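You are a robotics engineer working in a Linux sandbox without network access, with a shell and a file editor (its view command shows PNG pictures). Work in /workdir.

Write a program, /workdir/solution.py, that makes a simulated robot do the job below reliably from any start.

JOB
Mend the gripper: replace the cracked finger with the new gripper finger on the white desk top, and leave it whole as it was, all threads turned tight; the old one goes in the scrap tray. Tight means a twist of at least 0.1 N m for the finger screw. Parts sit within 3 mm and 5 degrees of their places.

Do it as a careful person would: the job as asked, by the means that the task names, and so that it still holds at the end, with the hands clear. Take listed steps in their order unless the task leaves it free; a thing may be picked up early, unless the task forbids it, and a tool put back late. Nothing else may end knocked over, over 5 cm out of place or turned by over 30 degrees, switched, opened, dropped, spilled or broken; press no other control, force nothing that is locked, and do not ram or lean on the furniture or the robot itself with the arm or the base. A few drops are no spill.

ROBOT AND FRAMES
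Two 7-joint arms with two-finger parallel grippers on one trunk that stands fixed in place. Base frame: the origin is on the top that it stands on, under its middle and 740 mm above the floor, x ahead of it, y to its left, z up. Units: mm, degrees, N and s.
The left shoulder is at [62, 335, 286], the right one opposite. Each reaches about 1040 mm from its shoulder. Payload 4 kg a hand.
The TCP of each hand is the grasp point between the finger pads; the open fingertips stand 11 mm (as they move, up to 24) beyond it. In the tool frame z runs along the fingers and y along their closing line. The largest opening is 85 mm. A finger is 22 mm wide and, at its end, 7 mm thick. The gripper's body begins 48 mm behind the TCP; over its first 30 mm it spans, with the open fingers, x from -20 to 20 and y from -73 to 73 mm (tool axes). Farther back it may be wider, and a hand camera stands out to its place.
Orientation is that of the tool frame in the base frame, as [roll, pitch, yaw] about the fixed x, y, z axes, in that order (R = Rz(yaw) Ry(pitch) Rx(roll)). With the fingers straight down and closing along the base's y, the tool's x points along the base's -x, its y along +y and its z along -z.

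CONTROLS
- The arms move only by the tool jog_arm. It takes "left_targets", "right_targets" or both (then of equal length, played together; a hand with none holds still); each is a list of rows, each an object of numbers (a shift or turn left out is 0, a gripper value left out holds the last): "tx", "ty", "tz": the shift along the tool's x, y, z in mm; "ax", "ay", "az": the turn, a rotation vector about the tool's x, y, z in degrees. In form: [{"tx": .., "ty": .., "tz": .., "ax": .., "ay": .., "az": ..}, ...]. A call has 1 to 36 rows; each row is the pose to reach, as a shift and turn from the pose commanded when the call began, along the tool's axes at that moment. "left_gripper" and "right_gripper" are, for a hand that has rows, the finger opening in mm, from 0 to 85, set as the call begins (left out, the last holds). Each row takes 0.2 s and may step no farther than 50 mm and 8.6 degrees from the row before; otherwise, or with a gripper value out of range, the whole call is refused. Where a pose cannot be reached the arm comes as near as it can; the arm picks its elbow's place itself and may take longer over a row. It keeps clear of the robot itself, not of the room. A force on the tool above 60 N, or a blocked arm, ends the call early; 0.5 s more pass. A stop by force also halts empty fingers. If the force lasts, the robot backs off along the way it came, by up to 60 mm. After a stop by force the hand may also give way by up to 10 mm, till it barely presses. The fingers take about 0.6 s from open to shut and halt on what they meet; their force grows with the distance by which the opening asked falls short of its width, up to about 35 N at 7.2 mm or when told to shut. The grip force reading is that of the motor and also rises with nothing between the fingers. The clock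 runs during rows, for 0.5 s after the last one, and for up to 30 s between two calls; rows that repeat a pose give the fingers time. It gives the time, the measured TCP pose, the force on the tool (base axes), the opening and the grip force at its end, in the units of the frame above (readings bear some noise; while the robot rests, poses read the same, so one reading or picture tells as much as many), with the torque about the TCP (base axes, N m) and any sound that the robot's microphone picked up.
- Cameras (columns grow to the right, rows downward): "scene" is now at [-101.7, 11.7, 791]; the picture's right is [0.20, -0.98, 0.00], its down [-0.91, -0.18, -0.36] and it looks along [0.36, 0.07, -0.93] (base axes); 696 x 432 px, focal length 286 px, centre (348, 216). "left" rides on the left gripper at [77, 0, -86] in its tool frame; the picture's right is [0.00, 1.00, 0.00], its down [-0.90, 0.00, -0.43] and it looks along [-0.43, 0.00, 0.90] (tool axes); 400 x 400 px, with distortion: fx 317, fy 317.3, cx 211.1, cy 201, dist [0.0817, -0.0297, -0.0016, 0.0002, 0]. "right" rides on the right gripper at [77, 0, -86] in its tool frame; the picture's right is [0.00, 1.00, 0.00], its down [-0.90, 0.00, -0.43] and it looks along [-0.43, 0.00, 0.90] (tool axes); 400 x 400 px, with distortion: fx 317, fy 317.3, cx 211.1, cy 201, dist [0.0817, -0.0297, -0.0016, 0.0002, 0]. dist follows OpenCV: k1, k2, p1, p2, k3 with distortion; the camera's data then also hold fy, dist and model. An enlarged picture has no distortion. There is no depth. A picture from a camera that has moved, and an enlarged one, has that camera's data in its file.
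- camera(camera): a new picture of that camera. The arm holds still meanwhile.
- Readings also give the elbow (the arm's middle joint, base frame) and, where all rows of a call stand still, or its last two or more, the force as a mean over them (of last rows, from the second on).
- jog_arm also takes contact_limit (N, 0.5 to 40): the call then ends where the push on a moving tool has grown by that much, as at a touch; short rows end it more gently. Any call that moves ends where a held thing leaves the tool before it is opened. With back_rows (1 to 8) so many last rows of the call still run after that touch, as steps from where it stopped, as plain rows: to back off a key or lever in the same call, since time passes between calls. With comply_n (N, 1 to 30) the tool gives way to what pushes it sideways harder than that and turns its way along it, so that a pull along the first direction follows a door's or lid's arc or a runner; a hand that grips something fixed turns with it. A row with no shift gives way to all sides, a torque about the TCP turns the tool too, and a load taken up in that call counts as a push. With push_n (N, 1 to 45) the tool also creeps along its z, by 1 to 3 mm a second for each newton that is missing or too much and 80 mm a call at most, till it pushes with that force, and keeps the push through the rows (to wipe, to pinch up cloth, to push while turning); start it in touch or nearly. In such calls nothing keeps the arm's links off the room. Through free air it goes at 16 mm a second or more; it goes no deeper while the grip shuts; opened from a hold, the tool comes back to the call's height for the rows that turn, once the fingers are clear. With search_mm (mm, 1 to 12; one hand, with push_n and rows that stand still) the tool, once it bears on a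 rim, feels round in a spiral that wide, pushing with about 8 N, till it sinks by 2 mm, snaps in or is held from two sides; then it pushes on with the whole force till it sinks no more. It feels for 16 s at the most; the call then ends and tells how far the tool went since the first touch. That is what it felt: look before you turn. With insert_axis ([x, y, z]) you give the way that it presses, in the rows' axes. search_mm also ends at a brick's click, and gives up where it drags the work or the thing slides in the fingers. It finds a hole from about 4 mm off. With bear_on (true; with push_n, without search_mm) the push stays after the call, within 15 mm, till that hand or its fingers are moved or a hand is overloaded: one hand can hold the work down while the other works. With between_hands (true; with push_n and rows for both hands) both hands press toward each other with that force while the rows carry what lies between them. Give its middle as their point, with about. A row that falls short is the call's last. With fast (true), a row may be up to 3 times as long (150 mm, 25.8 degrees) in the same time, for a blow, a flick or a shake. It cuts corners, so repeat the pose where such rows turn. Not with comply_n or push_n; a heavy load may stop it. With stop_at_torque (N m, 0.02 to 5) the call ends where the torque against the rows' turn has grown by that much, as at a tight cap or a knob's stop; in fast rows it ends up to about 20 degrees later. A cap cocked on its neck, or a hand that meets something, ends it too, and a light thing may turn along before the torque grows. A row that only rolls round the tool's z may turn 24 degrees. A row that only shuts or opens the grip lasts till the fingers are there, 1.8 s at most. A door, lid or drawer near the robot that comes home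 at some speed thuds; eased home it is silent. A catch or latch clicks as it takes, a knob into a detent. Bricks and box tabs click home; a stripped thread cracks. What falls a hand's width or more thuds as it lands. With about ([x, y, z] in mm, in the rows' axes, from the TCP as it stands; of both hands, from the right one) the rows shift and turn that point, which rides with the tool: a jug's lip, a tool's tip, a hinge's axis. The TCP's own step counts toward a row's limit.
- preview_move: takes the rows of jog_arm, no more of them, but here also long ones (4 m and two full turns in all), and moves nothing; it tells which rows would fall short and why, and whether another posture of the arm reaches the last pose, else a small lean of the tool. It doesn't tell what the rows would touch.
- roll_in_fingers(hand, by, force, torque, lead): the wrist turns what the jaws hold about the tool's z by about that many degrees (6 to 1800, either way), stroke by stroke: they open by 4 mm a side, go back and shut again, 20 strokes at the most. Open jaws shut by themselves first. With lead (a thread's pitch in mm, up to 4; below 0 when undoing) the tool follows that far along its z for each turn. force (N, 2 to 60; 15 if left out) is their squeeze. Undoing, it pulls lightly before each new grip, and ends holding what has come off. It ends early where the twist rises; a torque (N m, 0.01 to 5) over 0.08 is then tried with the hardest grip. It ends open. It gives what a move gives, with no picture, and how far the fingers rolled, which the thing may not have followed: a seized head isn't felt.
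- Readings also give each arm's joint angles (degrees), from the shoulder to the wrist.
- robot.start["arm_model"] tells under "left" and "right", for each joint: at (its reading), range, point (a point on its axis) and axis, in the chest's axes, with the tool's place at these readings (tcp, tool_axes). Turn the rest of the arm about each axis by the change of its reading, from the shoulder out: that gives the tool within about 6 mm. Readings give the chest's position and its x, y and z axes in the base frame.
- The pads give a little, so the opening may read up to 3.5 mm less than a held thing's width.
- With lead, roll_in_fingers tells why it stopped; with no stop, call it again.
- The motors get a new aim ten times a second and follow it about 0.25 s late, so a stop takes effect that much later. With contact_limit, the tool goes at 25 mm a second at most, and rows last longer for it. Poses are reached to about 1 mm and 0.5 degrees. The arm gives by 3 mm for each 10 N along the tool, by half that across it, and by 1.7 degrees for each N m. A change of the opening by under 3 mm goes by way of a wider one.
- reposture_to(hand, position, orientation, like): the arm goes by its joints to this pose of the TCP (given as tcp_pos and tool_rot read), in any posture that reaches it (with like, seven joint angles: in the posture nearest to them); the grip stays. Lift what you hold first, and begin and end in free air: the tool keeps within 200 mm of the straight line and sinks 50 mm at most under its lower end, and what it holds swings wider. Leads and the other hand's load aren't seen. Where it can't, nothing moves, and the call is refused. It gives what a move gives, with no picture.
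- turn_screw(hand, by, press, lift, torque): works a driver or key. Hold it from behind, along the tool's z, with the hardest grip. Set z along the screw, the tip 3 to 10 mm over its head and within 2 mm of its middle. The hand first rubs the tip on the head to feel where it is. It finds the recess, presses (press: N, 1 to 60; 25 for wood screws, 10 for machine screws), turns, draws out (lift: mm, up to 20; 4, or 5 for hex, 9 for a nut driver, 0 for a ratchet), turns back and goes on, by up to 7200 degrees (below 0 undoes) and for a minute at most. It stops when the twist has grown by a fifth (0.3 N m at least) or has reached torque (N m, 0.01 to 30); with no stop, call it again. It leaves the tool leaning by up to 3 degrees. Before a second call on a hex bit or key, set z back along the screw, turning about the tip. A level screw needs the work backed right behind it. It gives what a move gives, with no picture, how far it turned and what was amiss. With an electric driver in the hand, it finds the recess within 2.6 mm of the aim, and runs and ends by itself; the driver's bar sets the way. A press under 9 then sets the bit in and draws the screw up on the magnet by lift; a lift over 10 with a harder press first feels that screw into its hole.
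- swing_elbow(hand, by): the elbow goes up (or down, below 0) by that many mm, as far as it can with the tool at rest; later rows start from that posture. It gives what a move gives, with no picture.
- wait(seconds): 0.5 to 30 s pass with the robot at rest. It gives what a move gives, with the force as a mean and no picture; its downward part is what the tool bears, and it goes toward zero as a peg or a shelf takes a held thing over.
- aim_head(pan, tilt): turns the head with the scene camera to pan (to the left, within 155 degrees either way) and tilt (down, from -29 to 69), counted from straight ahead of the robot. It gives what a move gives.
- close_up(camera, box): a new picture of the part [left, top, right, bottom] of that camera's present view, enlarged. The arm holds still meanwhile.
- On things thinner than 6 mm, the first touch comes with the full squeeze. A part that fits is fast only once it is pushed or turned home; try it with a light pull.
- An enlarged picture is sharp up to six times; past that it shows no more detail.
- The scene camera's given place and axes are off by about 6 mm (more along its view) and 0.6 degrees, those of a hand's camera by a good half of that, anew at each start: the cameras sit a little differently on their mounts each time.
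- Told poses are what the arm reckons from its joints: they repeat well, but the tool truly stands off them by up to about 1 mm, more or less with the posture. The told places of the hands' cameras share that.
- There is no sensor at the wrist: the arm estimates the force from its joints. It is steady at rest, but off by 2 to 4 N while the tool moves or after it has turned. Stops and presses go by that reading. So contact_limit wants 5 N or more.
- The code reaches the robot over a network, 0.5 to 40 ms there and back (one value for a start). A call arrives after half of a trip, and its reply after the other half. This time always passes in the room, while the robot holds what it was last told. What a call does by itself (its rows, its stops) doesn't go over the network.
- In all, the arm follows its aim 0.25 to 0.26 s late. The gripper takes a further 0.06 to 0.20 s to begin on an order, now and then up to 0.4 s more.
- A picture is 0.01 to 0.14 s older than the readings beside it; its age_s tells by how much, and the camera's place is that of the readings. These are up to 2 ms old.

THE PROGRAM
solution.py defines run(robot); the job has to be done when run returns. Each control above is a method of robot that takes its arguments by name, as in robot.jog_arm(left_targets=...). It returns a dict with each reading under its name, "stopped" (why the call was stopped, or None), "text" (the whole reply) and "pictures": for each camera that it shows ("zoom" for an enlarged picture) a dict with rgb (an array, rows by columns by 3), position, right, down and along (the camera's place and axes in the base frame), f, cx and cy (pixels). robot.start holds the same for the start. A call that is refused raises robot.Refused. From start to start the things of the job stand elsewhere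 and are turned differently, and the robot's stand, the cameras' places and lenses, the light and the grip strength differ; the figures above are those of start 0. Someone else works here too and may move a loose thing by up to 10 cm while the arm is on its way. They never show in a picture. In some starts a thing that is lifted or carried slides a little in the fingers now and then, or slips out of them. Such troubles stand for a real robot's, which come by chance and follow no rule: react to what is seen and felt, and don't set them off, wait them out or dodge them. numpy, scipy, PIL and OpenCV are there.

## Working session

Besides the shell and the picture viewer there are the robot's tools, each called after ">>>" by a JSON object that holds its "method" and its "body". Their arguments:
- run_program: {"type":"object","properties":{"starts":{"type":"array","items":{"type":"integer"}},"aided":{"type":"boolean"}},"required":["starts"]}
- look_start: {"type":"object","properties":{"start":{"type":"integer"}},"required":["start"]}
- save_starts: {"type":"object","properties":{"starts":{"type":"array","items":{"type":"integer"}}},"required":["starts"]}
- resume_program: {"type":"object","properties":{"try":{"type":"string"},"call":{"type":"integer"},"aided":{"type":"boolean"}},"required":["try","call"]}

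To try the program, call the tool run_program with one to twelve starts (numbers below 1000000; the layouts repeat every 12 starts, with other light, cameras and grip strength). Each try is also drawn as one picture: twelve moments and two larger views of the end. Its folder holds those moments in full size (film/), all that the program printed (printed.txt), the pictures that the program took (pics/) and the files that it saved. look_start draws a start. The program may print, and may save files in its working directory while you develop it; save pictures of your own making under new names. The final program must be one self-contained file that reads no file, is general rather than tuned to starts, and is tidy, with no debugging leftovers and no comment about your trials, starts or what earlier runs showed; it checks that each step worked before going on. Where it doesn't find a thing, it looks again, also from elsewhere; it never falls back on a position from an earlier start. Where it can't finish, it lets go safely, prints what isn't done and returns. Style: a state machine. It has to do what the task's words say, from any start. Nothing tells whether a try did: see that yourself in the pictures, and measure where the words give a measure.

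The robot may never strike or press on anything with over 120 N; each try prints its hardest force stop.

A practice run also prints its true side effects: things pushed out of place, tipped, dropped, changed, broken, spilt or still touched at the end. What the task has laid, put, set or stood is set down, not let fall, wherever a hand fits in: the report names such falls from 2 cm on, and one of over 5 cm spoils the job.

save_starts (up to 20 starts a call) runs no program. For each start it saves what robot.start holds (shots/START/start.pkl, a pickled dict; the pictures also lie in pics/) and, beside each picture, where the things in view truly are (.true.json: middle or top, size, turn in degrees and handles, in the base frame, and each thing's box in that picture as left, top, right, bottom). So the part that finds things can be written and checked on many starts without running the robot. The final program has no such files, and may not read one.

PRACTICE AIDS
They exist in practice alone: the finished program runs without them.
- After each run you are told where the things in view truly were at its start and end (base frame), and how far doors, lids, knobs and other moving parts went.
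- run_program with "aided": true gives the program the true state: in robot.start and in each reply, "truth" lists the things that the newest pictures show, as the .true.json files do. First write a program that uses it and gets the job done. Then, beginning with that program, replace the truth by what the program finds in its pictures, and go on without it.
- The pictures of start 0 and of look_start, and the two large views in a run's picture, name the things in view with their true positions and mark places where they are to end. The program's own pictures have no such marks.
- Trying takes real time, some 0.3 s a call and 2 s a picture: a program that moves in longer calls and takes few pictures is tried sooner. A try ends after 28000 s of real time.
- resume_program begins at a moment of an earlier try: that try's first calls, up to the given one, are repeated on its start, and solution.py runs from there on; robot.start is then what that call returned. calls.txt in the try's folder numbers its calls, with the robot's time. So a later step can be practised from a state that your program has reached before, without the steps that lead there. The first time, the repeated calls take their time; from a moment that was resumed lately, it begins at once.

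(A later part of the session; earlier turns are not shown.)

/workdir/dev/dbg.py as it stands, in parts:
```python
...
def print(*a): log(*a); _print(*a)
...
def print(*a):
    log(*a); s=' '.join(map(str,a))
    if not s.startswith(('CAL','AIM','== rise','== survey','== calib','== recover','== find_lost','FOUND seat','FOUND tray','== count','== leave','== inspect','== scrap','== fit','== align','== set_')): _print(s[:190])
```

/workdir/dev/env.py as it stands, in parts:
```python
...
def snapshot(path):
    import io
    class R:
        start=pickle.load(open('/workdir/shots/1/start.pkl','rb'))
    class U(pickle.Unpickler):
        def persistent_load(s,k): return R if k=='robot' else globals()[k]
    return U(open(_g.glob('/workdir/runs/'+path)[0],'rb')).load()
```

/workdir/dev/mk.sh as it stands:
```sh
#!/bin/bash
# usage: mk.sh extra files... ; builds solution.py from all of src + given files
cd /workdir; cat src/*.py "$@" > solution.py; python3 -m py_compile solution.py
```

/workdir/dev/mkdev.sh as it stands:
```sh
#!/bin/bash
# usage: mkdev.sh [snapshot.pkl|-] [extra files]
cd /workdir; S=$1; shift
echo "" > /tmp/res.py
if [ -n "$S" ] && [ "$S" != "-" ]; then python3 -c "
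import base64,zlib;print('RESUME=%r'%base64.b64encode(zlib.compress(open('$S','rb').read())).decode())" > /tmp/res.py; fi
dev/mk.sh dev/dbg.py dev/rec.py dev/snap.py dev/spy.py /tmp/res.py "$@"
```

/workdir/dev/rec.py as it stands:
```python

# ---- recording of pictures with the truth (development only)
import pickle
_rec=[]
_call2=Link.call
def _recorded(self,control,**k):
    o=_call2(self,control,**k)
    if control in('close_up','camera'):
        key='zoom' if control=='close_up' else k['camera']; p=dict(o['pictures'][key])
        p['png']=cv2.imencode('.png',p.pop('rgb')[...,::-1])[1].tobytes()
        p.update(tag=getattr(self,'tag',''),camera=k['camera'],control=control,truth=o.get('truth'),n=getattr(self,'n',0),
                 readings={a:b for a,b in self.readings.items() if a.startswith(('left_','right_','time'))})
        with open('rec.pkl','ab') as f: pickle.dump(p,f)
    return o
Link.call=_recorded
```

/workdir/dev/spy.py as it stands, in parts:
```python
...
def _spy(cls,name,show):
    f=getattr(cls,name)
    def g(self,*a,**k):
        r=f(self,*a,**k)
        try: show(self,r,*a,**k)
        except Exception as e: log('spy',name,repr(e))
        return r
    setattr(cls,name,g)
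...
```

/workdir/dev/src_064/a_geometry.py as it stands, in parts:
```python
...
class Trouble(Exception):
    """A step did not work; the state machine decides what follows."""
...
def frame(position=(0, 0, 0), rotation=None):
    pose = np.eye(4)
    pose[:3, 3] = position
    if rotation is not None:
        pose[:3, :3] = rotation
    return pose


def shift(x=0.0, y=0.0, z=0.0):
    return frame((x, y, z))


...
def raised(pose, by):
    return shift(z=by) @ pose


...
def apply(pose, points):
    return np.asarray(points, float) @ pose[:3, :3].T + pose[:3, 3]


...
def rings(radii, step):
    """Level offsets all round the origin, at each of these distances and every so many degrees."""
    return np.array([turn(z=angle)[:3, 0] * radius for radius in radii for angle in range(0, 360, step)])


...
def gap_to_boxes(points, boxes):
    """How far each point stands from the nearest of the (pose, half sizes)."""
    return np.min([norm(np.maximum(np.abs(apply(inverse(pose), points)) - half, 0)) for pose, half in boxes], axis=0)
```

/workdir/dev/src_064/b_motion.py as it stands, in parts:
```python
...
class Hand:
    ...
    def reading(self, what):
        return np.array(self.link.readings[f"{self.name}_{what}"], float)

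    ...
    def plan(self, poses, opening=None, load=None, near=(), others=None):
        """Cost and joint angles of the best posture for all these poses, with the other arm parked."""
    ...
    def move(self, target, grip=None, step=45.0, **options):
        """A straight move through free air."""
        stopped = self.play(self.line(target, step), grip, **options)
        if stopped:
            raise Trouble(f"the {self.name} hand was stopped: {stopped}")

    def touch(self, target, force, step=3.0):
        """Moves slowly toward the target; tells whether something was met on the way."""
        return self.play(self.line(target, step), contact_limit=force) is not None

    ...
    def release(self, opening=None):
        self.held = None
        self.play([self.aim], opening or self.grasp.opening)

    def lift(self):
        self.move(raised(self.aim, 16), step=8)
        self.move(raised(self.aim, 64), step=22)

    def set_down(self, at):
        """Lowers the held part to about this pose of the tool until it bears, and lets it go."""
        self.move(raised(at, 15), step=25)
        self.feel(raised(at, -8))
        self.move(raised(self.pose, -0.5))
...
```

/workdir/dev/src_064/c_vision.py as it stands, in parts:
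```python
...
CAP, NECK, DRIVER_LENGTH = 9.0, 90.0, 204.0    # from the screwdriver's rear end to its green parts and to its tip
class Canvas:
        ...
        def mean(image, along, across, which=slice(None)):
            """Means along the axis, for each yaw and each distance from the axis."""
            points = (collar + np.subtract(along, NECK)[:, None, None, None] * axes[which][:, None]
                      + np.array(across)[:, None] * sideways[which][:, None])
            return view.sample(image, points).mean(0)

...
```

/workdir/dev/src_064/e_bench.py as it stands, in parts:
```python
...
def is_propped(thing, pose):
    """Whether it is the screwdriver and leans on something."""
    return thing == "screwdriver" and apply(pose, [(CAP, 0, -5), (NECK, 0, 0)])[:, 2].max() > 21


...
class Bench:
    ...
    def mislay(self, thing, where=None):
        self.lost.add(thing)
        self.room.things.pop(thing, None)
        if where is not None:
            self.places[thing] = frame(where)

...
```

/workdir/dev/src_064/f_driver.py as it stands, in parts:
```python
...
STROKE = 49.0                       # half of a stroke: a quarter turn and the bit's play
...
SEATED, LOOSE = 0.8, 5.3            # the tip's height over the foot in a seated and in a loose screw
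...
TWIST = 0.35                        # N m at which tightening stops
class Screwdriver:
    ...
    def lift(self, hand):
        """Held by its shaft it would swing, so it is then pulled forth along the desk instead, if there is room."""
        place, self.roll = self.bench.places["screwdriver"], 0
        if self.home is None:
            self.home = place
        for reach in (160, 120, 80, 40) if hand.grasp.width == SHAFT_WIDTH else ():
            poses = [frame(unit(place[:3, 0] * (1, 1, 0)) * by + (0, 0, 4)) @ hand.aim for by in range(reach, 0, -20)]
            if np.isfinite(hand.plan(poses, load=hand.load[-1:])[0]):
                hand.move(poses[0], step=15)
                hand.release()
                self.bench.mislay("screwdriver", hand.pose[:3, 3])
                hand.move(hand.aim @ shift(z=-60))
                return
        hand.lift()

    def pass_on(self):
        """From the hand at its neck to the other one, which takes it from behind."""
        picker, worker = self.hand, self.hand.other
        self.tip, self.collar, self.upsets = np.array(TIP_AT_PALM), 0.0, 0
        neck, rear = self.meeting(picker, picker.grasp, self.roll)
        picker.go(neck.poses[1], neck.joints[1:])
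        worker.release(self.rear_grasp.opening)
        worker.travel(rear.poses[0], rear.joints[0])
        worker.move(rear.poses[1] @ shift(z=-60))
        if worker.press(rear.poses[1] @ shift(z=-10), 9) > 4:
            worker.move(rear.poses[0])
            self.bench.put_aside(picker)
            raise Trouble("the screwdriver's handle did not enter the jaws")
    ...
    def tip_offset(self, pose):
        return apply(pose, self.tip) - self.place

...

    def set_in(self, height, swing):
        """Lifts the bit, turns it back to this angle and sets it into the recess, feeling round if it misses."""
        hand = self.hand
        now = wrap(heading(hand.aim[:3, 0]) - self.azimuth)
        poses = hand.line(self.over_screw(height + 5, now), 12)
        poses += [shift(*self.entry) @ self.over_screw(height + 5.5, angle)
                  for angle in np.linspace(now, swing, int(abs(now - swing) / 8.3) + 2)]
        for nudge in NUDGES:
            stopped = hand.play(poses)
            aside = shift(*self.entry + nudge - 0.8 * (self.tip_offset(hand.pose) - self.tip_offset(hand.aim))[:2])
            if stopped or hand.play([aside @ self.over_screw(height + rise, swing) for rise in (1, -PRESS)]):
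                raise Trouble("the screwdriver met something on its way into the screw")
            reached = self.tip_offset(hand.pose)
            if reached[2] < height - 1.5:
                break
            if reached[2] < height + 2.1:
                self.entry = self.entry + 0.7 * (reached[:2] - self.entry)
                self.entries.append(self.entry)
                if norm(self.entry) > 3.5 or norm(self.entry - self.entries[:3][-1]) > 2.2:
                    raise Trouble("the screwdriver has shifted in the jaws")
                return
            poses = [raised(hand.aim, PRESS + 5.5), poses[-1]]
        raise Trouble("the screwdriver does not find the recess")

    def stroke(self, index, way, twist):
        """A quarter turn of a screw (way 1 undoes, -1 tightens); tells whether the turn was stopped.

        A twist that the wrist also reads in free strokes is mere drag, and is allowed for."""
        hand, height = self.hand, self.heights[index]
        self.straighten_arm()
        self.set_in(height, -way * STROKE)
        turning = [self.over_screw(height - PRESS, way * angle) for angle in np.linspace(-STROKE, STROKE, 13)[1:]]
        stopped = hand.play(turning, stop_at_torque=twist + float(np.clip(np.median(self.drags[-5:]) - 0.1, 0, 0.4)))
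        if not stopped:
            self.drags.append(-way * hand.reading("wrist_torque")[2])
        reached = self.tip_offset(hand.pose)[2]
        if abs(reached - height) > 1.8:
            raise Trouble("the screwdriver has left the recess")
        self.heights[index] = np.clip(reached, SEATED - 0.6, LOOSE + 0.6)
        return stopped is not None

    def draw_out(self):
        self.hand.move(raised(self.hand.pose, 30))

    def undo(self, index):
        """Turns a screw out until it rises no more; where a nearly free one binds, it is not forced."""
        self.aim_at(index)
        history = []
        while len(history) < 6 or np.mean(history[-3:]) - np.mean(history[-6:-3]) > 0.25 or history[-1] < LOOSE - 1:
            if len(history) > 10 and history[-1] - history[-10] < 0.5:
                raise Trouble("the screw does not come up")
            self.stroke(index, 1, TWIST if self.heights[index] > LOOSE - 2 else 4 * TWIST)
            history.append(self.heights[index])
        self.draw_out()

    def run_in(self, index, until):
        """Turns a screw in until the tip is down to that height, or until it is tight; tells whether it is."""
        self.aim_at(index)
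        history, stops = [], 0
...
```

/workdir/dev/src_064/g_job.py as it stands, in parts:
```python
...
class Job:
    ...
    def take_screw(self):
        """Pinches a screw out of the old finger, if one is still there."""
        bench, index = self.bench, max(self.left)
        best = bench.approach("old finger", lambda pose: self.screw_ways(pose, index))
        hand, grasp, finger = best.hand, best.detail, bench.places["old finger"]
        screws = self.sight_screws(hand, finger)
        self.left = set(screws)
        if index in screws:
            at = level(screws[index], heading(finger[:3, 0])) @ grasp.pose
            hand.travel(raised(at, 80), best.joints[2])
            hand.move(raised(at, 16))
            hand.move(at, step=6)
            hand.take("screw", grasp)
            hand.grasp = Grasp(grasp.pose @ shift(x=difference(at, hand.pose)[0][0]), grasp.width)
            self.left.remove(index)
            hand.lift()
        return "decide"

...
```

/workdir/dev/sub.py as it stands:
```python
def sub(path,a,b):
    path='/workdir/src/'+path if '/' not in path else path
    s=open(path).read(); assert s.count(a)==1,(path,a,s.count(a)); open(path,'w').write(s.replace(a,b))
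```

```bash
cd /workdir; grep -h "STROKE\|MEAS\|^==\|state" runs/062_start120/log.txt | cut -c1-190 | head -130; cat dev/spy.py
```

```text
== rise call 0 t 0 cpu 0
== survey call 5 t 18 cpu 0
== calibrate call 13 t 20 cpu 2
== pick_driver call 38 t 85 cpu 6
== pass_driver call 49 t 107 cpu 7
== undo_screws call 59 t 128 cpu 8
STROKE h 1.00 stop False swing 49 torque [-0.15  0.29 -0.03] tip [ -0.82  -0.66 156.9 ] place [-0.02  0.03  0.  ] room 140
STROKE h 1.31 stop False swing 49 torque [-0.01  0.32 -0.09] tip [ -0.82  -0.66 156.9 ] place [-0.02  0.03  0.  ] room 141
STROKE h 1.31 stop False swing 49 torque [ 0.21  0.9  -0.14] tip [ -0.82  -0.66 156.9 ] place [-0.02  0.03  0.  ] room 143
STROKE h 1.61 stop False swing 49 torque [ 0.01  0.64 -0.09] tip [ -0.82  -0.66 156.9 ] place [-0.02  0.03  0.  ] room 143
STROKE h 1.91 stop False swing 49 torque [ 0.26  0.28 -0.08] tip [ -0.82  -0.66 156.9 ] place [-0.02  0.03  0.  ] room 142
STROKE h 2.21 stop False swing 49 torque [ 0.15  0.66 -0.01] tip [ -0.82  -0.66 156.9 ] place [-0.02  0.03  0.  ] room 144
STROKE h 2.72 stop False swing 49 torque [-0.06  0.81 -0.1 ] tip [ -0.82  -0.66 156.9 ] place [-0.02  0.03  0.  ] room 143
STROKE h 2.91 stop False swing 49 torque [-0.05  0.76 -0.08] tip [ -0.82  -0.66 156.9 ] place [-0.02  0.03  0.  ] room 142
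STROKE h 3.10 stop False swing 49 torque [ 0.29  0.85 -0.2 ] tip [ -0.82  -0.66 156.9 ] place [-0.02  0.03  0.  ] room 142
STROKE h 3.22 stop False swing 49 torque [ 0.12  0.77 -0.08] tip [ -0.82  -0.66 156.9 ] place [-0.02  0.03  0.  ] room 143
STROKE h 3.50 stop False swing 49 torque [-0.05  0.31 -0.08] tip [ -0.82  -0.66 156.9 ] place [-0.02  0.03  0.  ] room 143
STROKE h 3.63 stop False swing 49 torque [ 0.75  0.75 -0.15] tip [ -0.82  -0.66 156.9 ] place [-0.02  0.03  0.  ] room 145
STROKE h 4.03 stop False swing 49 torque [ 0.1   0.35 -0.13] tip [ -0.82  -0.66 156.9 ] place [-0.02  0.03  0.  ] room 144
STROKE h 4.22 stop False swing 49 torque [ 0.14  0.71 -0.14] tip [ -0.82  -0.66 156.9 ] place [-0.02  0.03  0.  ] room 145
STROKE h 4.61 stop False swing 49 torque [0.36 0.55 0.07] tip [ -0.82  -0.66 156.9 ] place [-0.02  0.03  0.  ] room 144
STROKE h 4.62 stop False swing 49 torque [ 0.12  0.83 -0.07] tip [ -0.82  -0.66 156.9 ] place [-0.02  0.03  0.  ] room 144
STROKE h 5.02 stop False swing 49 torque [-0.09  0.68 -0.1 ] tip [ -0.82  -0.66 156.9 ] place [-0.02  0.03  0.  ] room 145
STROKE h 5.12 stop False swing 49 torque [ 0.36  0.78 -0.17] tip [ -0.82  -0.66 156.9 ] place [-0.02  0.03  0.  ] room 145
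STROKE h 5.22 stop False swing 49 torque [0.02 0.32 0.03] tip [ -0.82  -0.66 156.9 ] place [-0.02  0.03  0.  ] room 145
STROKE h 5.42 stop False swing 49 torque [ 0.5   0.45 -0.22] tip [ -0.82  -0.66 156.9 ] place [-0.02  0.03  0.  ] room 145
STROKE h 5.42 stop False swing 49 torque [ 0.51  1.01 -0.05] tip [ -0.82  -0.66 156.9 ] place [-0.02  0.03  0.  ] room 146
STROKE h 5.43 stop False swing 49 torque [-0.12  0.49 -0.18] tip [ -0.82  -0.66 156.9 ] place [-0.02  0.03  0.  ] room 147
STROKE h 5.23 stop False swing 49 torque [ 0.08  0.81 -0.14] tip [ -0.82  -0.66 156.9 ] place [-0.02  0.03  0.  ] room 147
STROKE h 0.92 stop False swing 49 torque [ 0.1   0.46 -0.06] tip [ -0.82  -0.66 156.9 ] place [-0.18  0.15  0.  ] room 144
STROKE h 1.32 stop False swing 49 torque [ 0.38  0.67 -0.14] tip [ -0.82  -0.66 156.9 ] place [-0.18  0.15  0.  ] room 143
STROKE h 1.42 stop False swing 49 torque [ 0.21  0.7  -0.24] tip [ -0.82  -0.66 156.9 ] place [-0.18  0.15  0.  ] room 144
STROKE h 1.72 stop False swing 49 torque [ 0.37  0.56 -0.13] tip [ -0.82  -0.66 156.9 ] place [-0.18  0.15  0.  ] room 144
STROKE h 1.92 stop False swing 49 torque [0.53 0.4  0.03] tip [ -0.82  -0.66 156.9 ] place [-0.18  0.15  0.  ] room 144
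STROKE h 2.22 stop False swing 49 torque [ 0.25  0.74 -0.24] tip [ -0.82  -0.66 156.9 ] place [-0.18  0.15  0.  ] room 145
STROKE h 2.22 stop False swing 49 torque [ 0.22  0.46 -0.14] tip [ -0.82  -0.66 156.9 ] place [-0.18  0.15  0.  ] room 145
STROKE h 2.82 stop False swing 49 torque [-0.05  0.77 -0.06] tip [ -0.82  -0.66 156.9 ] place [-0.18  0.15  0.  ] room 145
STROKE h 2.91 stop False swing 49 torque [ 0.34  0.56 -0.06] tip [ -0.82  -0.66 156.9 ] place [-0.18  0.15  0.  ] room 145
STROKE h 3.32 stop False swing 49 torque [ 0.11  0.73 -0.16] tip [ -0.82  -0.66 156.9 ] place [-0.18  0.15  0.  ] room 144
STROKE h 3.62 stop False swing 49 torque [ 0.13  0.92 -0.08] tip [ -0.82  -0.66 156.9 ] place [-0.18  0.15  0.  ] room 147
STROKE h 3.82 stop False swing 49 torque [ 0.76  0.72 -0.12] tip [ -0.82  -0.66 156.9 ] place [-0.18  0.15  0.  ] room 147
STROKE h 3.93 stop False swing 49 torque [ 0.53  0.66 -0.14] tip [ -0.82  -0.66 156.9 ] place [-0.18  0.15  0.  ] room 146
STROKE h 4.42 stop False swing 49 torque [ 0.29  0.51 -0.22] tip [ -0.82  -0.66 156.9 ] place [-0.18  0.15  0.  ] room 147
STROKE h 4.42 stop False swing 49 torque [0.49 0.54 0.04] tip [ -0.82  -0.66 156.9 ] place [-0.18  0.15  0.  ] room 147
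STROKE h 4.51 stop False swing 49 torque [ 0.5   0.38 -0.19] tip [ -0.82  -0.66 156.9 ] place [-0.18  0.15  0.  ] room 147
STROKE h 4.91 stop False swing 49 torque [ 0.21  0.02 -0.06] tip [ -0.82  -0.66 156.9 ] place [-0.18  0.15  0.  ] room 146
STROKE h 5.40 stop False swing 49 torque [-0.05  0.68 -0.06] tip [ -0.82  -0.66 156.9 ] place [-0.18  0.15  0.  ] room 146
STROKE h 5.32 stop False swing 49 torque [0.19 0.41 0.01] tip [ -0.82  -0.66 156.9 ] place [-0.18  0.15  0.  ] room 148
STROKE h 5.22 stop True swing 7 torque [ 0.3   0.4  -0.09] tip [ -0.82  -0.66 156.9 ] place [-0.18  0.15  0.  ] room 138
STROKE h 4.91 stop True swing 15 torque [ 0.    0.   -0.02] tip [ -0.82  -0.66 156.9 ] place [-0.18  0.15  0.  ] room 143
== take_old_finger call 215 t 478 cpu 9
== scrap_old_finger call 230 t 502 cpu 12
== take_new_finger call 240 t 517 cpu 13
== fit_new_finger call 250 t 531 cpu 14
== align_new_finger call 258 t 543 cpu 15
== take_screw call 260 t 548 cpu 15
== set_screw call 272 t 568 cpu 17
== count_screws call 281 t 581 cpu 17
== take_screw call 283 t 585 cpu 17
== set_screw call 297 t 609 cpu 18
== count_screws call 306 t 622 cpu 19
== tighten_screws call 308 t 627 cpu 19
STROKE h 5.11 stop False swing -49 torque [-0.25 -0.66  0.09] tip [ -1.73  -1.16 156.59] place [-0.23  0.39  0.  ] room 123
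STROKE h 4.63 stop False swing -49 torque [-0.47 -0.67  0.03] tip [ -1.73  -1.16 156.59] place [-0.23  0.39  0.  ] room 122
STROKE h 4.62 stop False swing -49 torque [-0.12 -0.66 -0.08] tip [ -1.73  -1.16 156.59] place [-0.23  0.39  0.  ] room 122
STROKE h 4.12 stop False swing -49 torque [-0.22 -0.98  0.01] tip [ -1.73  -1.16 156.59] place [-0.23  0.39  0.  ] room 120
STROKE h 4.02 stop False swing -49 torque [-0.13 -1.07  0.1 ] tip [ -1.73  -1.16 156.59] place [-0.23  0.39  0.  ] room 121
STROKE h 3.93 stop False swing -49 torque [-0.36 -1.13  0.07] tip [ -1.73  -1.16 156.59] place [-0.23  0.39  0.  ] room 120
STROKE h 3.54 stop False swing -49 torque [-0.49 -0.69 -0.14] tip [ -1.73  -1.16 156.59] place [-0.23  0.39  0.  ] room 119
STROKE h 3.12 stop False swing -49 torque [-0.44 -0.52  0.08] tip [ -1.73  -1.16 156.59] place [-0.23  0.39  0.  ] room 119
STROKE h 5.03 stop False swing -49 torque [-0.14 -0.59 -0.22] tip [ -1.73  -1.16 156.59] place [-0.27  0.32  0.  ] room 119
STROKE h 4.61 stop False swing -49 torque [-0.16 -0.52 -0.22] tip [ -1.73  -1.16 156.59] place [-0.27  0.32  0.  ] room 118
STROKE h 4.32 stop False swing -49 torque [-0.19 -0.4   0.05] tip [ -1.73  -1.16 156.59] place [-0.27  0.32  0.  ] room 120
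STROKE h 4.41 stop False swing -49 torque [-0.17 -0.73  0.05] tip [ -1.73  -1.16 156.59] place [-0.27  0.32  0.  ] room 118
STROKE h 3.92 stop False swing -49 torque [-0.18 -0.84 -0.03] tip [ -1.73  -1.16 156.59] place [-0.27  0.32  0.  ] room 117
STROKE h 3.72 stop False swing -49 torque [-0.27 -0.91  0.12] tip [ -1.73  -1.16 156.59] place [-0.27  0.32  0.  ] room 116
STROKE h 3.53 stop False swing -49 torque [-0.25 -0.4   0.03] tip [ -1.73  -1.16 156.59] place [-0.27  0.32  0.  ] room 116
STROKE h 3.32 stop False swing -49 torque [-0.2  -0.71  0.11] tip [ -1.73  -1.16 156.59] place [-0.27  0.32  0.  ] room 115
STROKE h 3.12 stop False swing -49 torque [-0.32 -0.69  0.1 ] tip [ -1.73  -1.16 156.59] place [-0.27  0.32  0.  ] room 115
STROKE h 2.83 stop False swing -49 torque [-0.28 -0.58 -0.12] tip [ -1.73  -1.16 156.59] place [-0.27  0.32  0.  ] room 115
STROKE h 2.42 stop False swing -49 torque [-0.2  -0.82 -0.06] tip [ -1.73  -1.16 156.59] place [-0.27  0.32  0.  ] room 114
STROKE h 2.23 stop False swing -49 torque [-0.43 -0.48  0.13] tip [ -1.73  -1.16 156.59] place [-0.27  0.32  0.  ] room 114
STROKE h 1.82 stop False swing -49 torque [ 0.   -0.82  0.07] tip [ -1.73  -1.16 156.59] place [-0.27  0.32  0.  ] room 113
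STROKE h 1.82 stop False swing -49 torque [-0.01 -0.29 -0.01] tip [ -1.73  -1.16 156.59] place [-0.27  0.32  0.  ] room 113
STROKE h 1.33 stop False swing -49 torque [-0.22 -0.89 -0.08] tip [ -1.73  -1.16 156.59] place [-0.27  0.32  0.  ] room 112
STROKE h 1.23 stop False swing -49 torque [-0.33 -0.57 -0.2 ] tip [ -1.73  -1.16 156.59] place [-0.27  0.32  0.  ] room 112
STROKE h 0.93 stop False swing -49 torque [-0.24 -1.11 -0.03] tip [ -1.73  -1.16 156.59] place [-0.27  0.32  0.  ] room 111
STROKE h 0.62 stop False swing -48 torque [-0.2  -0.99  0.24] tip [ -1.73  -1.16 156.59] place [-0.27  0.32  0.  ] room 111
STROKE h 0.71 stop True swing 35 torque [-0.13 -0.37  0.04] tip [ -1.73  -1.16 156.59] place [-0.27  0.32  0.  ] room 130
STROKE h 0.61 stop True swing 23 torque [-0.41 -0.25  0.04] tip [ -1.73  -1.16 156.59] place [-0.27  0.32  0.  ] room 129
STROKE h 2.91 stop False swing -49 torque [-0.08 -1.22 -0.18] tip [ -1.73  -1.16 156.59] place [-0.18  0.38  0.  ] room 118
STROKE h 2.61 stop False swing -49 torque [ 0.09 -0.31 -0.02] tip [ -1.73  -1.16 156.59] place [-0.18  0.38  0.  ] room 118
STROKE h 2.51 stop False swing -49 torque [-0.09 -1.45  0.04] tip [ -1.73  -1.16 156.59] place [-0.18  0.38  0.  ] room 119
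STROKE h 2.11 stop False swing -49 torque [ 0.01 -0.69  0.09] tip [ -1.73  -1.16 156.59] place [-0.18  0.38  0.  ] room 118
STROKE h 1.91 stop False swing -49 torque [-0.32 -0.9  -0.14] tip [ -1.73  -1.16 156.59] place [-0.18  0.38  0.  ] room 117
STROKE h 1.51 stop False swing -49 torque [-0.12 -0.48  0.09] tip [ -1.73  -1.16 156.59] place [-0.18  0.38  0.  ] room 118
STROKE h 1.51 stop False swing -49 torque [-0.52 -0.72 -0.02] tip [ -1.73  -1.16 156.59] place [-0.18  0.38  0.  ] room 116
STROKE h 1.11 stop False swing -49 torque [-0.14 -0.73  0.04] tip [ -1.73  -1.16 156.59] place [-0.18  0.38  0.  ] room 117
STROKE h 0.91 stop False swing -49 torque [-0.2  -0.9   0.05] tip [ -1.73  -1.16 156.59] place [-0.18  0.38  0.  ] room 118
STROKE h 0.71 stop False swing -49 torque [-0.03 -0.85  0.1 ] tip [ -1.73  -1.16 156.59] place [-0.18  0.38  0.  ] room 117
STROKE h 0.72 stop True swing -20 torque [ 0.4  -0.23 -0.03] tip [ -1.73  -1.16 156.59] place [-0.18  0.38  0.  ] room 119
STROKE h 0.62 stop True swing -24 torque [-0.12 -0.47  0.  ] tip [ -1.73  -1.16 156.59] place [-0.18  0.38  0.  ] room 120
== check_screws call 456 t 944 cpu 21
STROKE h 1.00 stop True swing 16 torque [-0.08 -0.45  0.01] tip [ -2.96  -1.65 156.26] place [-0.09  0.34  0.  ] room 131
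STROKE h 1.11 stop True swing 8 torque [-0.04 -0.29  0.11] tip [ -2.96  -1.65 156.26] place [-0.09  0.34  0.  ] room 132
STROKE h 0.90 stop True swing -28 torque [-0.37 -0.25  0.02] tip [ -2.96  -1.65 156.26] place [0.11 0.36 0.  ] room 125
STROKE h 0.91 stop True swing -35 torque [-0.19 -0.73  0.01] tip [ -2.96  -1.65 156.26] place [0.11 0.36 0.  ] room 120
== pass_driver_back call 489 t 987 cpu 21
== lay_driver call 497 t 1010 cpu 25
== inspect call 507 t 1038 cpu 26
== leave call 513 t 1046 cpu 26

# ---- logs of inner results (development only)
def _spy(cls,name,show):
    f=getattr(cls,name)
    def g(self,*a,**k):
        r=f(self,*a,**k)
        try: show(self,r,*a,**k)
        except Exception as e: log('spy',name,repr(e))
        return r
    setattr(cls,name,g)
def _pp(p): return '%s yaw %.1f tilt %.0f'%(p[:3,3].round(1),heading(p[:3,0]),np.degrees(np.arccos(np.clip(p[2,2],-1,1))))
_spy(Bench,'candidates',lambda s,r,thing,view: log('CAND',thing,[(round(float(a),2),_pp(b)) for a,b in r[:3]]))
_spy(Bench,'calibrate',lambda s,r,h,n: print('CAL',n,h.name,_pp(s.seats[h]) if h in s.seats else None,np.r_[difference(np.eye(4),s.eyes[h].correction)]))
_spy(Screwdriver,'measure',lambda s,r: print('TIP',s.tip.round(2),'collar %.2f'%s.collar,'op',s.hand.opening,'azimuth %.0f'%s.azimuth,'ok',r,'pads',apply(s.bit,(0,0,-s.tip[2])).round(1)))
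_spy(Screwdriver,'aim_at',lambda s,r,i: print('AIM',i,apply(inverse(s.bench.seats[s.hand]),s.place)-HOLES[i]))
_spy(Screwdriver,'stroke',lambda s,r,i,*a,**k: log('STROKE h %.2f'%s.heights[i],'stop',r,'swing %.0f'%wrap(heading(s.hand.pose[:3,0])-s.azimuth),'torque',s.hand.reading('wrist_torque'),'tip',s.tip,'place',apply(inverse(s.bench.seats[s.hand]),s.place)-HOLES[i],'room %.0f'%s.hand.elbow_room(s.hand.joints)))
_spy(Screwdriver,'set_in',lambda s,r,*a: log('IN',s.tip_offset(s.hand.pose),'aim',s.tip_offset(s.hand.aim)))
_spy(Screwdriver,'meeting',lambda s,r,*a: log('MEET',r[0].cost,r[1].cost,r[0].poses[1][:3,3],r[1].poses[1][:3,2]))
_spy(Hand,'press',lambda s,r,*a: log('PRESS short %.2f'%r))
_fc=find_circles
def find_circles(view,pose,middles,*a):
    r=_fc(view,pose,middles,*a); log('CIRC',(apply(inverse(pose),r[0])-middles)[:,:2].round(2).tolist(),r[1]); return r
def _gi(g):
    for n in 'UPRIGHT_GRASPS FALLEN_GRASPS STANDING_PINCHES CORNER_PINCHES LOOSE_PINCHES DRIVER_GRASPS'.split():
        for i,x in enumerate(globals()[n]):
            if np.allclose(x.pose,g.pose): return '%s[%d]'%(n,i)
_spy(Hand,'take',lambda h,r,t,*a: _gi(h.grasp) and t!='screw' and print('GOT',t,h.name,_gi(h.grasp),'op',h.opening,'at',h.pose[:3,3].round(),'stopover',h.stopover is not None and _pp(h.stopover)))
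_fd=fit_driver
def fit_driver(views):
    r=_fd(views); print('FIT %.2f'%r[0],r[1][:3,3],r[1][:3,0]); return r
_react=Job.react
def _react2(self,t):
    if not isinstance(t,Trouble): print('EXC',''.join(traceback.format_exception(t))[-150:]); log(''.join(traceback.format_exception(t)))
    return _react(self,t)
Job.react=_react2
```

```bash
cd /workdir; cat > /tmp/e1.py <<'EOF'
import sys; sys.path.insert(0,'dev')
from sub import sub
sub('f_driver.py','''    def set_in(self, height, swing):
        """Lifts the bit, turns it back to this angle and sets it into the recess, feeling round if it misses."""
        hand = self.hand
''','''    def revise(self, index, reached, leeway=0.0):
        """Draws the reckoned height of a screw to within the leeway of where the bit has come to rest."""
        height = np.clip(self.heights[index], reached - leeway, reached + leeway)
        self.heights[index] = np.clip(height, SEATED - 0.6, LOOSE + 0.6)

    def set_in(self, index, swing):
        """Lifts the bit, turns it back to this angle and sets it into the recess, feeling round if it misses."""
        hand, height, rests = self.hand, self.heights[index], []
''')
sub('f_driver.py','''            reached = self.tip_offset(hand.pose)
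            if reached[2] < height - 1.5:
''','''            reached = self.tip_offset(hand.pose)
            rests.append(reached[2])
            if reached[2] < height - 1.5:
''')
sub('f_driver.py','''        raise Trouble("the screwdriver does not find the recess")
''','''        self.revise(index, min(rests), 0.7)
        raise Trouble("the screwdriver does not find the recess")
''')
sub('f_driver.py','''        self.set_in(height, -way * STROKE)
''','''        self.set_in(index, -way * STROKE)
''')
sub('f_driver.py','''        if abs(reached - height) > 1.8:
            raise Trouble("the screwdriver has left the recess")
        self.heights[index] = np.clip(reached, SEATED - 0.6, LOOSE + 0.6)
''','''        if abs(reached - height) > 1.8:
            self.revise(index, reached, 1)
            raise Trouble("the screwdriver has left the recess")
        self.revise(index, reached)
''')
sub('f_driver.py','''        while len(history) < 6 or np.mean(history[-3:]) - np.mean(history[-6:-3]) > 0.25 or history[-1] < LOOSE - 1:
            if len(history) > 10 and history[-1] - history[-10] < 0.5:
                raise Trouble("the screw does not come up")
''','''        while len(history) < 6 or np.mean(history[-3:]) - np.mean(history[-6:-3]) > 0.25 or history[-1] < LOOSE - 1:
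            if len(history) > 10 and history[-1] - history[-10] < 0.5:
                if history[-1] < LOOSE - 2:
                    raise Trouble("the screw does not come up")
                break
''')
sub('f_driver.py','''                hand.move(hand.aim @ shift(z=-60))
                return
        hand.lift()
''','''                hand.move(hand.aim @ shift(z=-60))
                return
        if not is_propped("screwdriver", place):
            self.draw_clear(hand, place)
        hand.lift()

    def draw_clear(self, hand, place):
        """Draws it along the desk, no farther than it must, out from under whatever overhangs its shaft."""
        shaft = apply(place, np.linspace((NECK, 0, 0), (DRIVER_LENGTH, 0, 0), 20))
        above, boxes = np.vstack([shaft + (0, 0, rise) for rise in (35, 60, 85)]), self.bench.room.boxes()
        for offset in rings((15, 30, 50, 80), 45) if gap_to_boxes(above, boxes).min() < 5 else ():
            pose = frame(offset + (0, 0, 3)) @ hand.aim
            if gap_to_boxes(above + offset, boxes).min() > 8 and np.isfinite(hand.plan([pose])[0]):
                hand.touch(pose, 15, 5)
                return
''')
sub('b_motion.py','''    def lift(self):
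        self.move(raised(self.aim, 16), step=8)
        self.move(raised(self.aim, 64), step=22)
''','''    def lift(self):
        """Straight up and gently; a part that is caught on something is let down again."""
        start, thing = self.aim, self.held
        if self.touch(raised(start, 80), 20, 5):
            self.touch(start, 8)
            self.release()
            raise Trouble(f"the {thing} is caught on something")
''')
sub('g_job.py','''            self.left.remove(index)
            hand.lift()
''','''            hand.lift()
            self.left.remove(index)
''')
EOF
python3 /tmp/e1.py; cat dev/env.py | head -60; cat dev/data.py | head -30; grep -n "NECK\b.*=\|DRIVER_LENGTH.*=" src/c_vision.py
```

```text
import sys; sys.path.insert(0,'/workdir/dev')
import glob as _g
for _f in sorted(_g.glob('/workdir/src/*.py')): exec(compile(open(_f).read(),_f,'exec'))
from data import *
np.set_printoptions(precision=2,suppress=True,linewidth=190)
def tool(p,h=None):
    h=h or p['camera']; r=p['readings']; return frame(r[h+'_tcp_pos'],Rotation.from_euler('xyz',r[h+'_tool_rot'],degrees=True).as_matrix())
def white_of(P,cam):
    W=[]
    for p in P:
        if p['camera']==cam and p['f']<400:
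            rgb=p['rgb'].reshape(-1,3).astype(np.float32)+4; b=rgb[rgb[:,1]>=np.percentile(rgb[:,1],70)]; W.append(np.median(b/b[:,1:2],axis=0))
    return np.median(W,axis=0) if W else np.float32([1.05,1,0.9])
def views(run,corr=None):
    P=load(run); W={c:white_of(P,c) for c in('scene','left','right')}
    for p in P: p['white']=W[p['camera']]
    return P
def V(p,c=np.eye(4)): return View(p,c,p['white'])
def snapshot(path):
    import io
    class R:
        start=pickle.load(open('/workdir/shots/1/start.pkl','rb'))
    class U(pickle.Unpickler):
        def persistent_load(s,k): return R if k=='robot' else globals()[k]
    return U(open(_g.glob('/workdir/runs/'+path)[0],'rb')).load()
import pickle,glob,cv2,numpy as np
LAYOUTS=[((110,69,90),(174,-121,86),(191,181,179),(248,50,54),(44,-176,39)),
((190,-69,-90),(44,112,-66),(209,-229,-33),(91,-64,-70),(213,232,-92)),
((190,-269,-90),(116,-109,-176),(189,-438,-2),(82,-191,-54),(246,14,-85)),
((190,-269,-90),(309,-158,-145),(110,-446,-23),(76,-143,-81),(211,25,62)),
((190,-169,-90),(113,12,-32),(261,-330,-7),(13,-127,-108),(238,148,-106)),
((190,-69,-90),(79,186,-1),(239,-158,26),(69,-147,-59),(242,201,-80)),
((190,-169,-90),(126,57,-124),(226,-271,-25),(19,-166,-121),(253,94,113)),
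((140,-119,-90),(83,78,-1),(91,-221,4),(12,-115,-110),(208,186,-101)),
((410,169,90),(530,-202,33),(408,358,-173),(564,54,64),(370,-132,91)),
((190,-69,-90),(98,194,15),(210,-186,-13),(91,98,-104),(243,173,-105)),
((110,69,90),(193,-88,64),(233,220,-148),(266,-21,93),(41,-184,-178)),
((110,69,90),(222,-95,-131),(226,225,161),(244,67,103),(53,-170,95))]   # cracked, new, driver, holder, tray
def load(run):
    out=[]
    with open(f'/workdir/runs/{run}/rec.pkl','rb') as f:
        while True:
            try: p=pickle.load(f)
            except EOFError: break
            p['rgb']=np.ascontiguousarray(cv2.imdecode(np.frombuffer(p.pop('png'),np.uint8),1)[...,::-1]); p['run']=run; p['layout']=int(run.split('start')[1])%12; out.append(p)
    return out
def runs(pat='03[56]_*'): return sorted((r.split('/')[-2] for r in glob.glob(f'/workdir/runs/{pat}/rec.pkl')),key=lambda r:(int(r.split('start')[1])%12,r))
def sheet(ims,cols,out='/workdir/pics/m.png',scale=1,labels=None):
    ims=[np.ascontiguousarray(i) if i.ndim==3 else np.dstack([i]*3) for i in ims]
    if scale!=1: ims=[cv2.resize(i,None,fx=scale,fy=scale,interpolation=cv2.INTER_AREA if scale<1 else cv2.INTER_CUBIC) for i in ims]
    h=max(i.shape[0] for i in ims); w=max(i.shape[1] for i in ims); W=np.zeros((h*((len(ims)+cols-1)//cols),w*cols,3),np.uint8)
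    for k,i in enumerate(ims):
        i=i.copy()
        if labels: cv2.putText(i,str(labels[k]),(2,12),0,.4,(0,255,255))
        W[k//cols*h:k//cols*h+i.shape[0],k%cols*w:k%cols*w+i.shape[1]]=i
166:CAP, NECK, DRIVER_LENGTH = 9.0, 90.0, 204.0    # from the screwdriver's rear end to its green parts and to its tip
```

```bash
cd /workdir; cat > /tmp/e2.py <<'EOF'
import sys; sys.path.insert(0,'dev')
from sub import sub
sub('f_driver.py','''                if history[-1] < LOOSE - 2:
                    raise Trouble("the screw does not come up")
                break
            self.stroke(index, 1, TWIST if self.heights[index] > LOOSE - 2 else 4 * TWIST)
            history.append(self.heights[index])
        self.draw_out()
''','''                break
            self.stroke(index, 1, TWIST if self.heights[index] > LOOSE - 2 else 4 * TWIST)
            history.append(self.heights[index])
        self.draw_out()
        if history[-1] < LOOSE - 2:
            raise Trouble("the screw does not come up")
''')
EOF
python3 /tmp/e2.py
cat > /tmp/t1.py <<'EOF'
exec(open('/workdir/dev/env.py').read())
import glob
for f in sorted(glob.glob('/workdir/runs/06[12]*/snap_*pick_driver*.pkl')):
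    try: j=snapshot(f.split('runs/')[1])
    except Exception as e: print(f,e); continue
    j=j if hasattr(j,'bench') else j[0]
    b=j.bench; place=b.places['screwdriver']
    shaft = apply(place, np.linspace((NECK, 0, 0), (DRIVER_LENGTH, 0, 0), 20))
    above=np.vstack([shaft + (0, 0, rise) for rise in (35, 60, 85)])
    print(f.split('runs/')[1], round(gap_to_boxes(above,b.room.boxes(but=['screwdriver'])).min(),1), is_propped('screwdriver',place))
EOF
python3 /tmp/t1.py; grep -n "driver" runs/064_start125/printed.txt; cat dev/snap.py
```

```text
061_start102/snap_0037_pick_driver.pkl 57.8 False
061_start104/snap_0038_pick_driver.pkl 135.9 False
061_start105/snap_0039_pick_driver.pkl 76.8 False
061_start106/snap_0038_pick_driver.pkl 58.7 False
061_start106/snap_0082_pick_driver.pkl 50.0 True
061_start107/snap_0037_pick_driver.pkl 126.5 False
061_start108/snap_0037_pick_driver.pkl 74.6 False
061_start109/snap_0039_pick_driver.pkl 109.4 False
061_start110/snap_0042_pick_driver.pkl 111.1 False
061_start112/snap_0038_pick_driver.pkl 117.9 False
061_start113/snap_0040_pick_driver.pkl 49.6 False
061_start87/snap_0044_pick_driver.pkl 123.9 False
061_start87/snap_0071_pick_driver.pkl 303.4 False
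061_start87/snap_0442_pick_driver.pkl 128.6 False
061_start87/snap_0468_pick_driver.pkl 36.1 False
061_start99/snap_0043_pick_driver.pkl 126.8 False
061_start99/snap_0356_pick_driver.pkl 128.5 False
062_start106/snap_0038_pick_driver.pkl 58.5 False
062_start109/snap_0039_pick_driver.pkl 109.4 False
062_start111/snap_0043_pick_driver.pkl 122.8 False
062_start111/snap_0348_pick_driver.pkl 129.7 False
062_start114/snap_0037_pick_driver.pkl 52.6 False
062_start115/snap_0038_pick_driver.pkl 60.7 False
062_start116/snap_0037_pick_driver.pkl 132.6 False
062_start116/snap_0062_pick_driver.pkl 159.7 False
062_start116/snap_0087_pick_driver.pkl 38.3 False
062_start116/snap_0126_pick_driver.pkl 84.5 False
062_start117/snap_0039_pick_driver.pkl 70.0 False
062_start118/snap_0038_pick_driver.pkl 64.1 False
062_start119/snap_0038_pick_driver.pkl 128.1 False
062_start120/snap_0038_pick_driver.pkl 73.0 False
062_start122/snap_0043_pick_driver.pkl 133.3 False
062_start123/snap_0044_pick_driver.pkl 134.3 False
062_start123/snap_0342_pick_driver.pkl 128.5 False
1:pass_driver: the screwdriver has slipped out of the fingers
2:pick_driver: the right hand was stopped: stopped in row 2 (right hand): the force on the tool passed its limit at 66 N (the readings are from after the stop); the commanded pose is now the measured one
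4:pass_driver: the screwdriver has slipped out of the fingers
5:pick_driver: the right hand was stopped: stopped in row 2 (right hand): the force on the tool passed its limit at 60 N (the readings are from after the stop); the commanded pose is now the measured one
7:pass_driver: the screwdriver has slipped out of the fingers
8:pick_driver: the right hand was stopped: stopped in row 2 (right hand): the force on the tool passed its limit at 68 N (the readings are from after the stop); the commanded pose is now the measured one
9:recover: the screwdriver has slipped out of the fingers
10:pick_driver: the left hand was stopped: stopped in row 3 (left hand): the arm was blocked; the commanded pose is now the measured one
12:pass_driver: the screwdriver has slipped out of the fingers
13:pick_driver: the left hand was stopped: stopped in row 3 (left hand): the arm was blocked; the commanded pose is now the measured one
15:pass_driver: the left hand was stopped: stopped (left hand): the arm was blocked; the commanded pose is now the measured one
17:pass_driver: the left hand was stopped: stopped (left hand): the arm was blocked; the commanded pose is now the measured one
19:pass_driver: the left hand was stopped: stopped (left hand): the arm was blocked; the commanded pose is now the measured one
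21:pass_driver: the screwdriver has slipped out of the fingers
22:pick_driver: the left hand was stopped: stopped in row 3 (left hand): the arm was blocked; the commanded pose is now the measured one
24:lay_driver: the screwdriver has slipped out of the fingers

# ---- snapshots for resume_program (development only)
import pickle,io,base64,zlib,traceback,time as _time
class _P(pickle.Pickler):
    def persistent_id(s,o):
        if o is s.robot: return 'robot'
        if isinstance(o,type) and globals().get(o.__name__) is o and o.__module__==Hand.__module__: return o.__name__
class _U(pickle.Unpickler):
    def persistent_load(s,k): return s.robot if k=='robot' else globals()[k]
def _snap(job):
    L=job.bench.link; L.readings.pop('pictures',None); f=io.BytesIO(); p=_P(f); p.robot=L.robot; p.dump(job)
    open('snap_%04d_%s.pkl'%(getattr(L,'n',0),job.state),'wb').write(f.getvalue())
def _wrap(name):
    f=getattr(Job,name)
    def g(self):
        L=self.bench.link
        if self.state==name:
            print('== %s call %d t %.0f cpu %.0f'%(name,getattr(L,'n',0),L.readings['time_s'],_time.process_time())); L.tag=name; _snap(self)
            if name in STOP_AT: return 'done'
        return f(self)
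    setattr(Job,name,g)
STOP_AT=(); RESUME=None; PATCH=None
for _n,_f in list(vars(Job).items()):
    if callable(_f) and getattr(_f,'__code__',None) and _f.__code__.co_argcount==1 and _n not in('run','decide','finished','steps','next_step','efforts') and not _n.startswith('_'): _wrap(_n)
def run(robot):
    if RESUME:
        u=_U(io.BytesIO(zlib.decompress(base64.b64decode(RESUME)))); u.robot=robot; job=u.load(); job.bench.link.readings.update(robot.start); upgrade(job)
    else: job=Job(robot)
    if PATCH: PATCH(job)
    try: job.run()
    except Exception: print(traceback.format_exc()[-900:])
    print('end call',job.bench.link.n,'t',job.bench.link.readings['time_s'])
def upgrade(job):
    b=job.bench; r=b.room
    if hasattr(job,'filled'): return
    if not hasattr(r,'remote'):
        r.remote=np.full(GROUND.shape[:2],1e4); r.bare=np.zeros(GROUND.shape[:2])
        keep={k:v for k,v in r.things.items() if k!='old finger' or ground_under(b.places[k])!=74}; r.things={k:v for k,v in keep.items() if k in('seat','tray')}; r.things['g']=r.ground[:3]; r.claim(r.things); r.things=keep
        for t in keep: r.claim([t],15)
        for p in np.array(b.bare,float): r.bare=np.maximum(r.bare,48-norm(GROUND-p))
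        b.bare=r.bare
    b.lost=set(job.lost); job.filled=set(job.moved); job.left=set(BOTH); job.done.add('count_screws'); job.stages=set()
    d=job.driver
    for h in b.hands:
        h.stopover=None; h.grasp=None; h.__dict__.pop('load',None)
        if h.held=='screwdriver': h.grasp=d.rear_grasp if d.neck_grasp is None else Grasp(d.neck_grasp,27)
        elif h.held: h.grasp=Grasp(job.grasp,22.5)
_up=upgrade
def upgrade(job):
    _up(job); b=job.bench
    if not hasattr(b,'measured'): b.measured=set(); job.rounds=1
    if not hasattr(job.driver,'roll'): job.driver.roll=0
```

```bash
cd /workdir; head -12 runs/064_start125/printed.txt | cut -c1-150; sed -n 38,100p runs/064_start125/calls.txt | tr '\n' ';'; ls runs/064_start125/pics | sed -n 20,50p | tr '\n' ' '; cat /tmp/stop.py
```

```text
pass_driver: the screwdriver has slipped out of the fingers
pick_driver: the right hand was stopped: stopped in row 2 (right hand): the force on the tool passed its limit at 66 N (the readings are from after th
recover: the right hand was stopped: stopped in row 3 (right hand): the force on the tool passed its limit at 87 N (the readings are from after the st
pass_driver: the screwdriver has slipped out of the fingers
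pick_driver: the right hand was stopped: stopped in row 2 (right hand): the force on the tool passed its limit at 60 N (the readings are from after th
recover: the right hand was stopped: stopped in row 3 (right hand): the force on the tool passed its limit at 74 N (the readings are from after the st
pass_driver: the screwdriver has slipped out of the fingers
pick_driver: the right hand was stopped: stopped in row 2 (right hand): the force on the tool passed its limit at 68 N (the readings are from after th
recover: the screwdriver has slipped out of the fingers
pick_driver: the left hand was stopped: stopped in row 3 (left hand): the arm was blocked; the commanded pose is now the measured one
recover: the left hand was stopped: stopped in row 3 (left hand): the arm was blocked; the commanded pose is now the measured one
pass_driver: the screwdriver has slipped out of the fingers
38 82.9 s reposture_to;39 83.0 s close_up;40 86.5 s reposture_to;41 86.6 s close_up;42 94.4 s reposture_to;43 97.3 s reposture_to;44 98.5 s jog_arm;45 98.5 s close_up;46 99.5 s jog_arm;47 99.5 s close_up;48 100.3 s jog_arm;49 102.6 s jog_arm;50 103.7 s jog_arm;51 104.9 s jog_arm;52 106.0 s jog_arm;53 107.8 s reposture_to;54 111.1 s reposture_to;55 112.2 s jog_arm;56 116.8 s reposture_to;57 116.8 s close_up;58 116.9 s close_up;59 117.0 s close_up;60 117.0 s close_up;61 117.0 s close_up;62 121.3 s reposture_to;63 121.3 s close_up;64 129.2 s reposture_to;65 129.2 s close_up;66 133.3 s reposture_to;67 133.4 s close_up;68 137.5 s reposture_to;69 138.5 s jog_arm;70 138.5 s close_up;71 139.6 s jog_arm;72 139.7 s close_up;73 140.6 s jog_arm;74 142.9 s jog_arm;75 144.8 s jog_arm;76 145.7 s jog_arm;77 146.6 s jog_arm;78 147.3 s jog_arm;79 148.3 s jog_arm;80 150.8 s reposture_to;81 152.0 s jog_arm;82 152.9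 s jog_arm;83 154.0 s jog_arm;84 157.8 s reposture_to;85 157.9 s close_up;86 157.9 s close_up;87 158.0 s close_up;88 158.0 s close_up;89 158.1 s close_up;90 162.6 s reposture_to;91 162.6 s close_up;92 170.5 s reposture_to;93 170.5 s close_up;94 174.6 s reposture_to;95 174.7 s close_up;96 186.4 s reposture_to;97 187.3 s jog_arm;98 187.3 s close_up;99 188.3 s jog_arm;100 188.3 s close_up;017_zoom.png 020_zoom.json 020_zoom.png 022_zoom.json 022_zoom.png 025_zoom.json 025_zoom.png 027_zoom.json 027_zoom.png 032_zoom.json 032_zoom.png 036_zoom.json 036_zoom.png 041_zoom.json 041_zoom.png 043_zoom.json 043_zoom.png 046_zoom.json 046_zoom.png 048_zoom.json 048_zoom.png 051_zoom.json 051_zoom.png 053_zoom.json 053_zoom.png 058_zoom.json 058_zoom.png 061_zoom.json 061_zoom.png 073_zoom.json 073_zoom.png STOP_AT=('undo_screws',)
def PATCH(job): job.driver.drags=[0.0]; job.visits.clear(); job.state='decide'; job.rounds=1
```

```bash
cd /workdir; ls runs/061_start113/snap* | head -8; cat > /tmp/stop.py <<'EOF'
STOP_AT=('undo_screws',)
def PATCH(job):
    job.driver.drags=[0.0]; job.visits.clear(); job.state='decide'; job.rounds=1
    for h in job.bench.hands:
        h.aim=h.pose
        if h.held: h.held=None; job.bench.mislay('screwdriver',h.pose[:3,3])
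_spy(Screwdriver,'draw_clear',lambda s,r,h,p: print('CLEAR',(h.pose[:3,3]-(p@h.grasp.pose)[:3,3]).round(1),h.reading('wrist_force')))
EOF
dev/mkdev.sh $(ls runs/061_start113/snap_*pass_driver.pkl | head -1) /tmp/stop.py
```

```text
runs/061_start113/snap_0000_rise.pkl
runs/061_start113/snap_0005_survey.pkl
runs/061_start113/snap_0013_calibrate.pkl
runs/061_start113/snap_0040_pick_driver.pkl
runs/061_start113/snap_0051_pass_driver.pkl
runs/061_start113/snap_0062_undo_screws.pkl
runs/061_start113/snap_0222_take_old_finger.pkl
runs/061_start113/snap_0234_scrap_old_finger.pkl
```

>>> {"method": "resume_program", "body": {"try": "064_start125", "call": 55}}

```text
start 125: the program ran to its end; ended at 173 s after 32 calls; force stops 0; side effects: gr driver is still touched; picture: runs/065_start125/film.png
truly, at the start (base frame, mm): gripper finger middle [79.0, 186.0, 35.0], turned -1.0 degrees; gripper finger middle [190.0, 29.0, 109.0], turned 90.0 degrees; cracked finger middle [190.0, -69.0, 109.0], turned -90.0 degrees; scrap tray top [242.0, 201.0, 4.0], turned -80.0 degrees; leaflet middle [479.0, -56.0, 133.0], turned -83.0 degrees; tape measure middle [760.0, 440.0, 33.0], turned 115.0 degrees; cross screwdriver middle [239.0, -158.0, 15.0], turned 26.0 degrees; scrap tray middle [242.0, 201.0, 14.0], turned -80.0 degrees
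truly, at the end (base frame, mm): gripper finger middle [79.0, 186.0, 35.0], turned -1.0 degrees; gripper finger middle [190.0, 29.0, 109.0], turned 90.0 degrees; finger screw middle [190.0, 27.0, 77.0], turned -90.0 degrees; finger screw middle [190.0, 49.0, 77.0], turned -90.0 degrees; finger screw middle [190.0, -67.0, 77.0], turned -90.0 degrees; finger screw middle [190.0, -89.0, 77.0], turned -90.0 degrees; cracked finger middle [190.0, -69.0, 109.0], turned -90.0 degrees; scrap tray top [242.0, 201.0, 4.0], turned -80.0 degrees; cross screwdriver middle [175.0, -39.0, 245.0], turned -122.0 degrees; scrap tray middle [242.0, 201.0, 14.0], turned -80.0 degrees; screw holder middle [69.0, -147.0, 7.0], turned -59.0 degrees; leaflet middle [479.0, -56.0, 133.0], turned -83.0 degrees
FIT 0.96 [  99.08 -220.33   25.1 ] [ 0.7   0.71 -0.12]
== pick_driver call 63 t 133 cpu 3
GOT screwdriver right DRIVER_GRASPS[24] op 26.3 at [ 162. -160.   30.] stopover False
CLEAR [ 35.5 -35.9   3.1] [ 0.9  0.9 -2.1]
== pass_driver call 73 t 151 cpu 5
== undo_screws call 83 t 173 cpu 5
Not done: undo the screws; put the cracked finger in the scrap tray; fit the new finger; align the new finger; put both screws in the new finger; tighten both screws; check that both screws 
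end call 83 t 173.2
```

```bash
cd /workdir; dev/mk.sh; cp solution.py dev/clean_066.py; rm -rf dev/src_066; cp -r src dev/src_066; python3 -m py_compile solution.py && awk 'length>120' solution.py | wc -l; wc -l solution.py
```

```text
0
2342 solution.py
```

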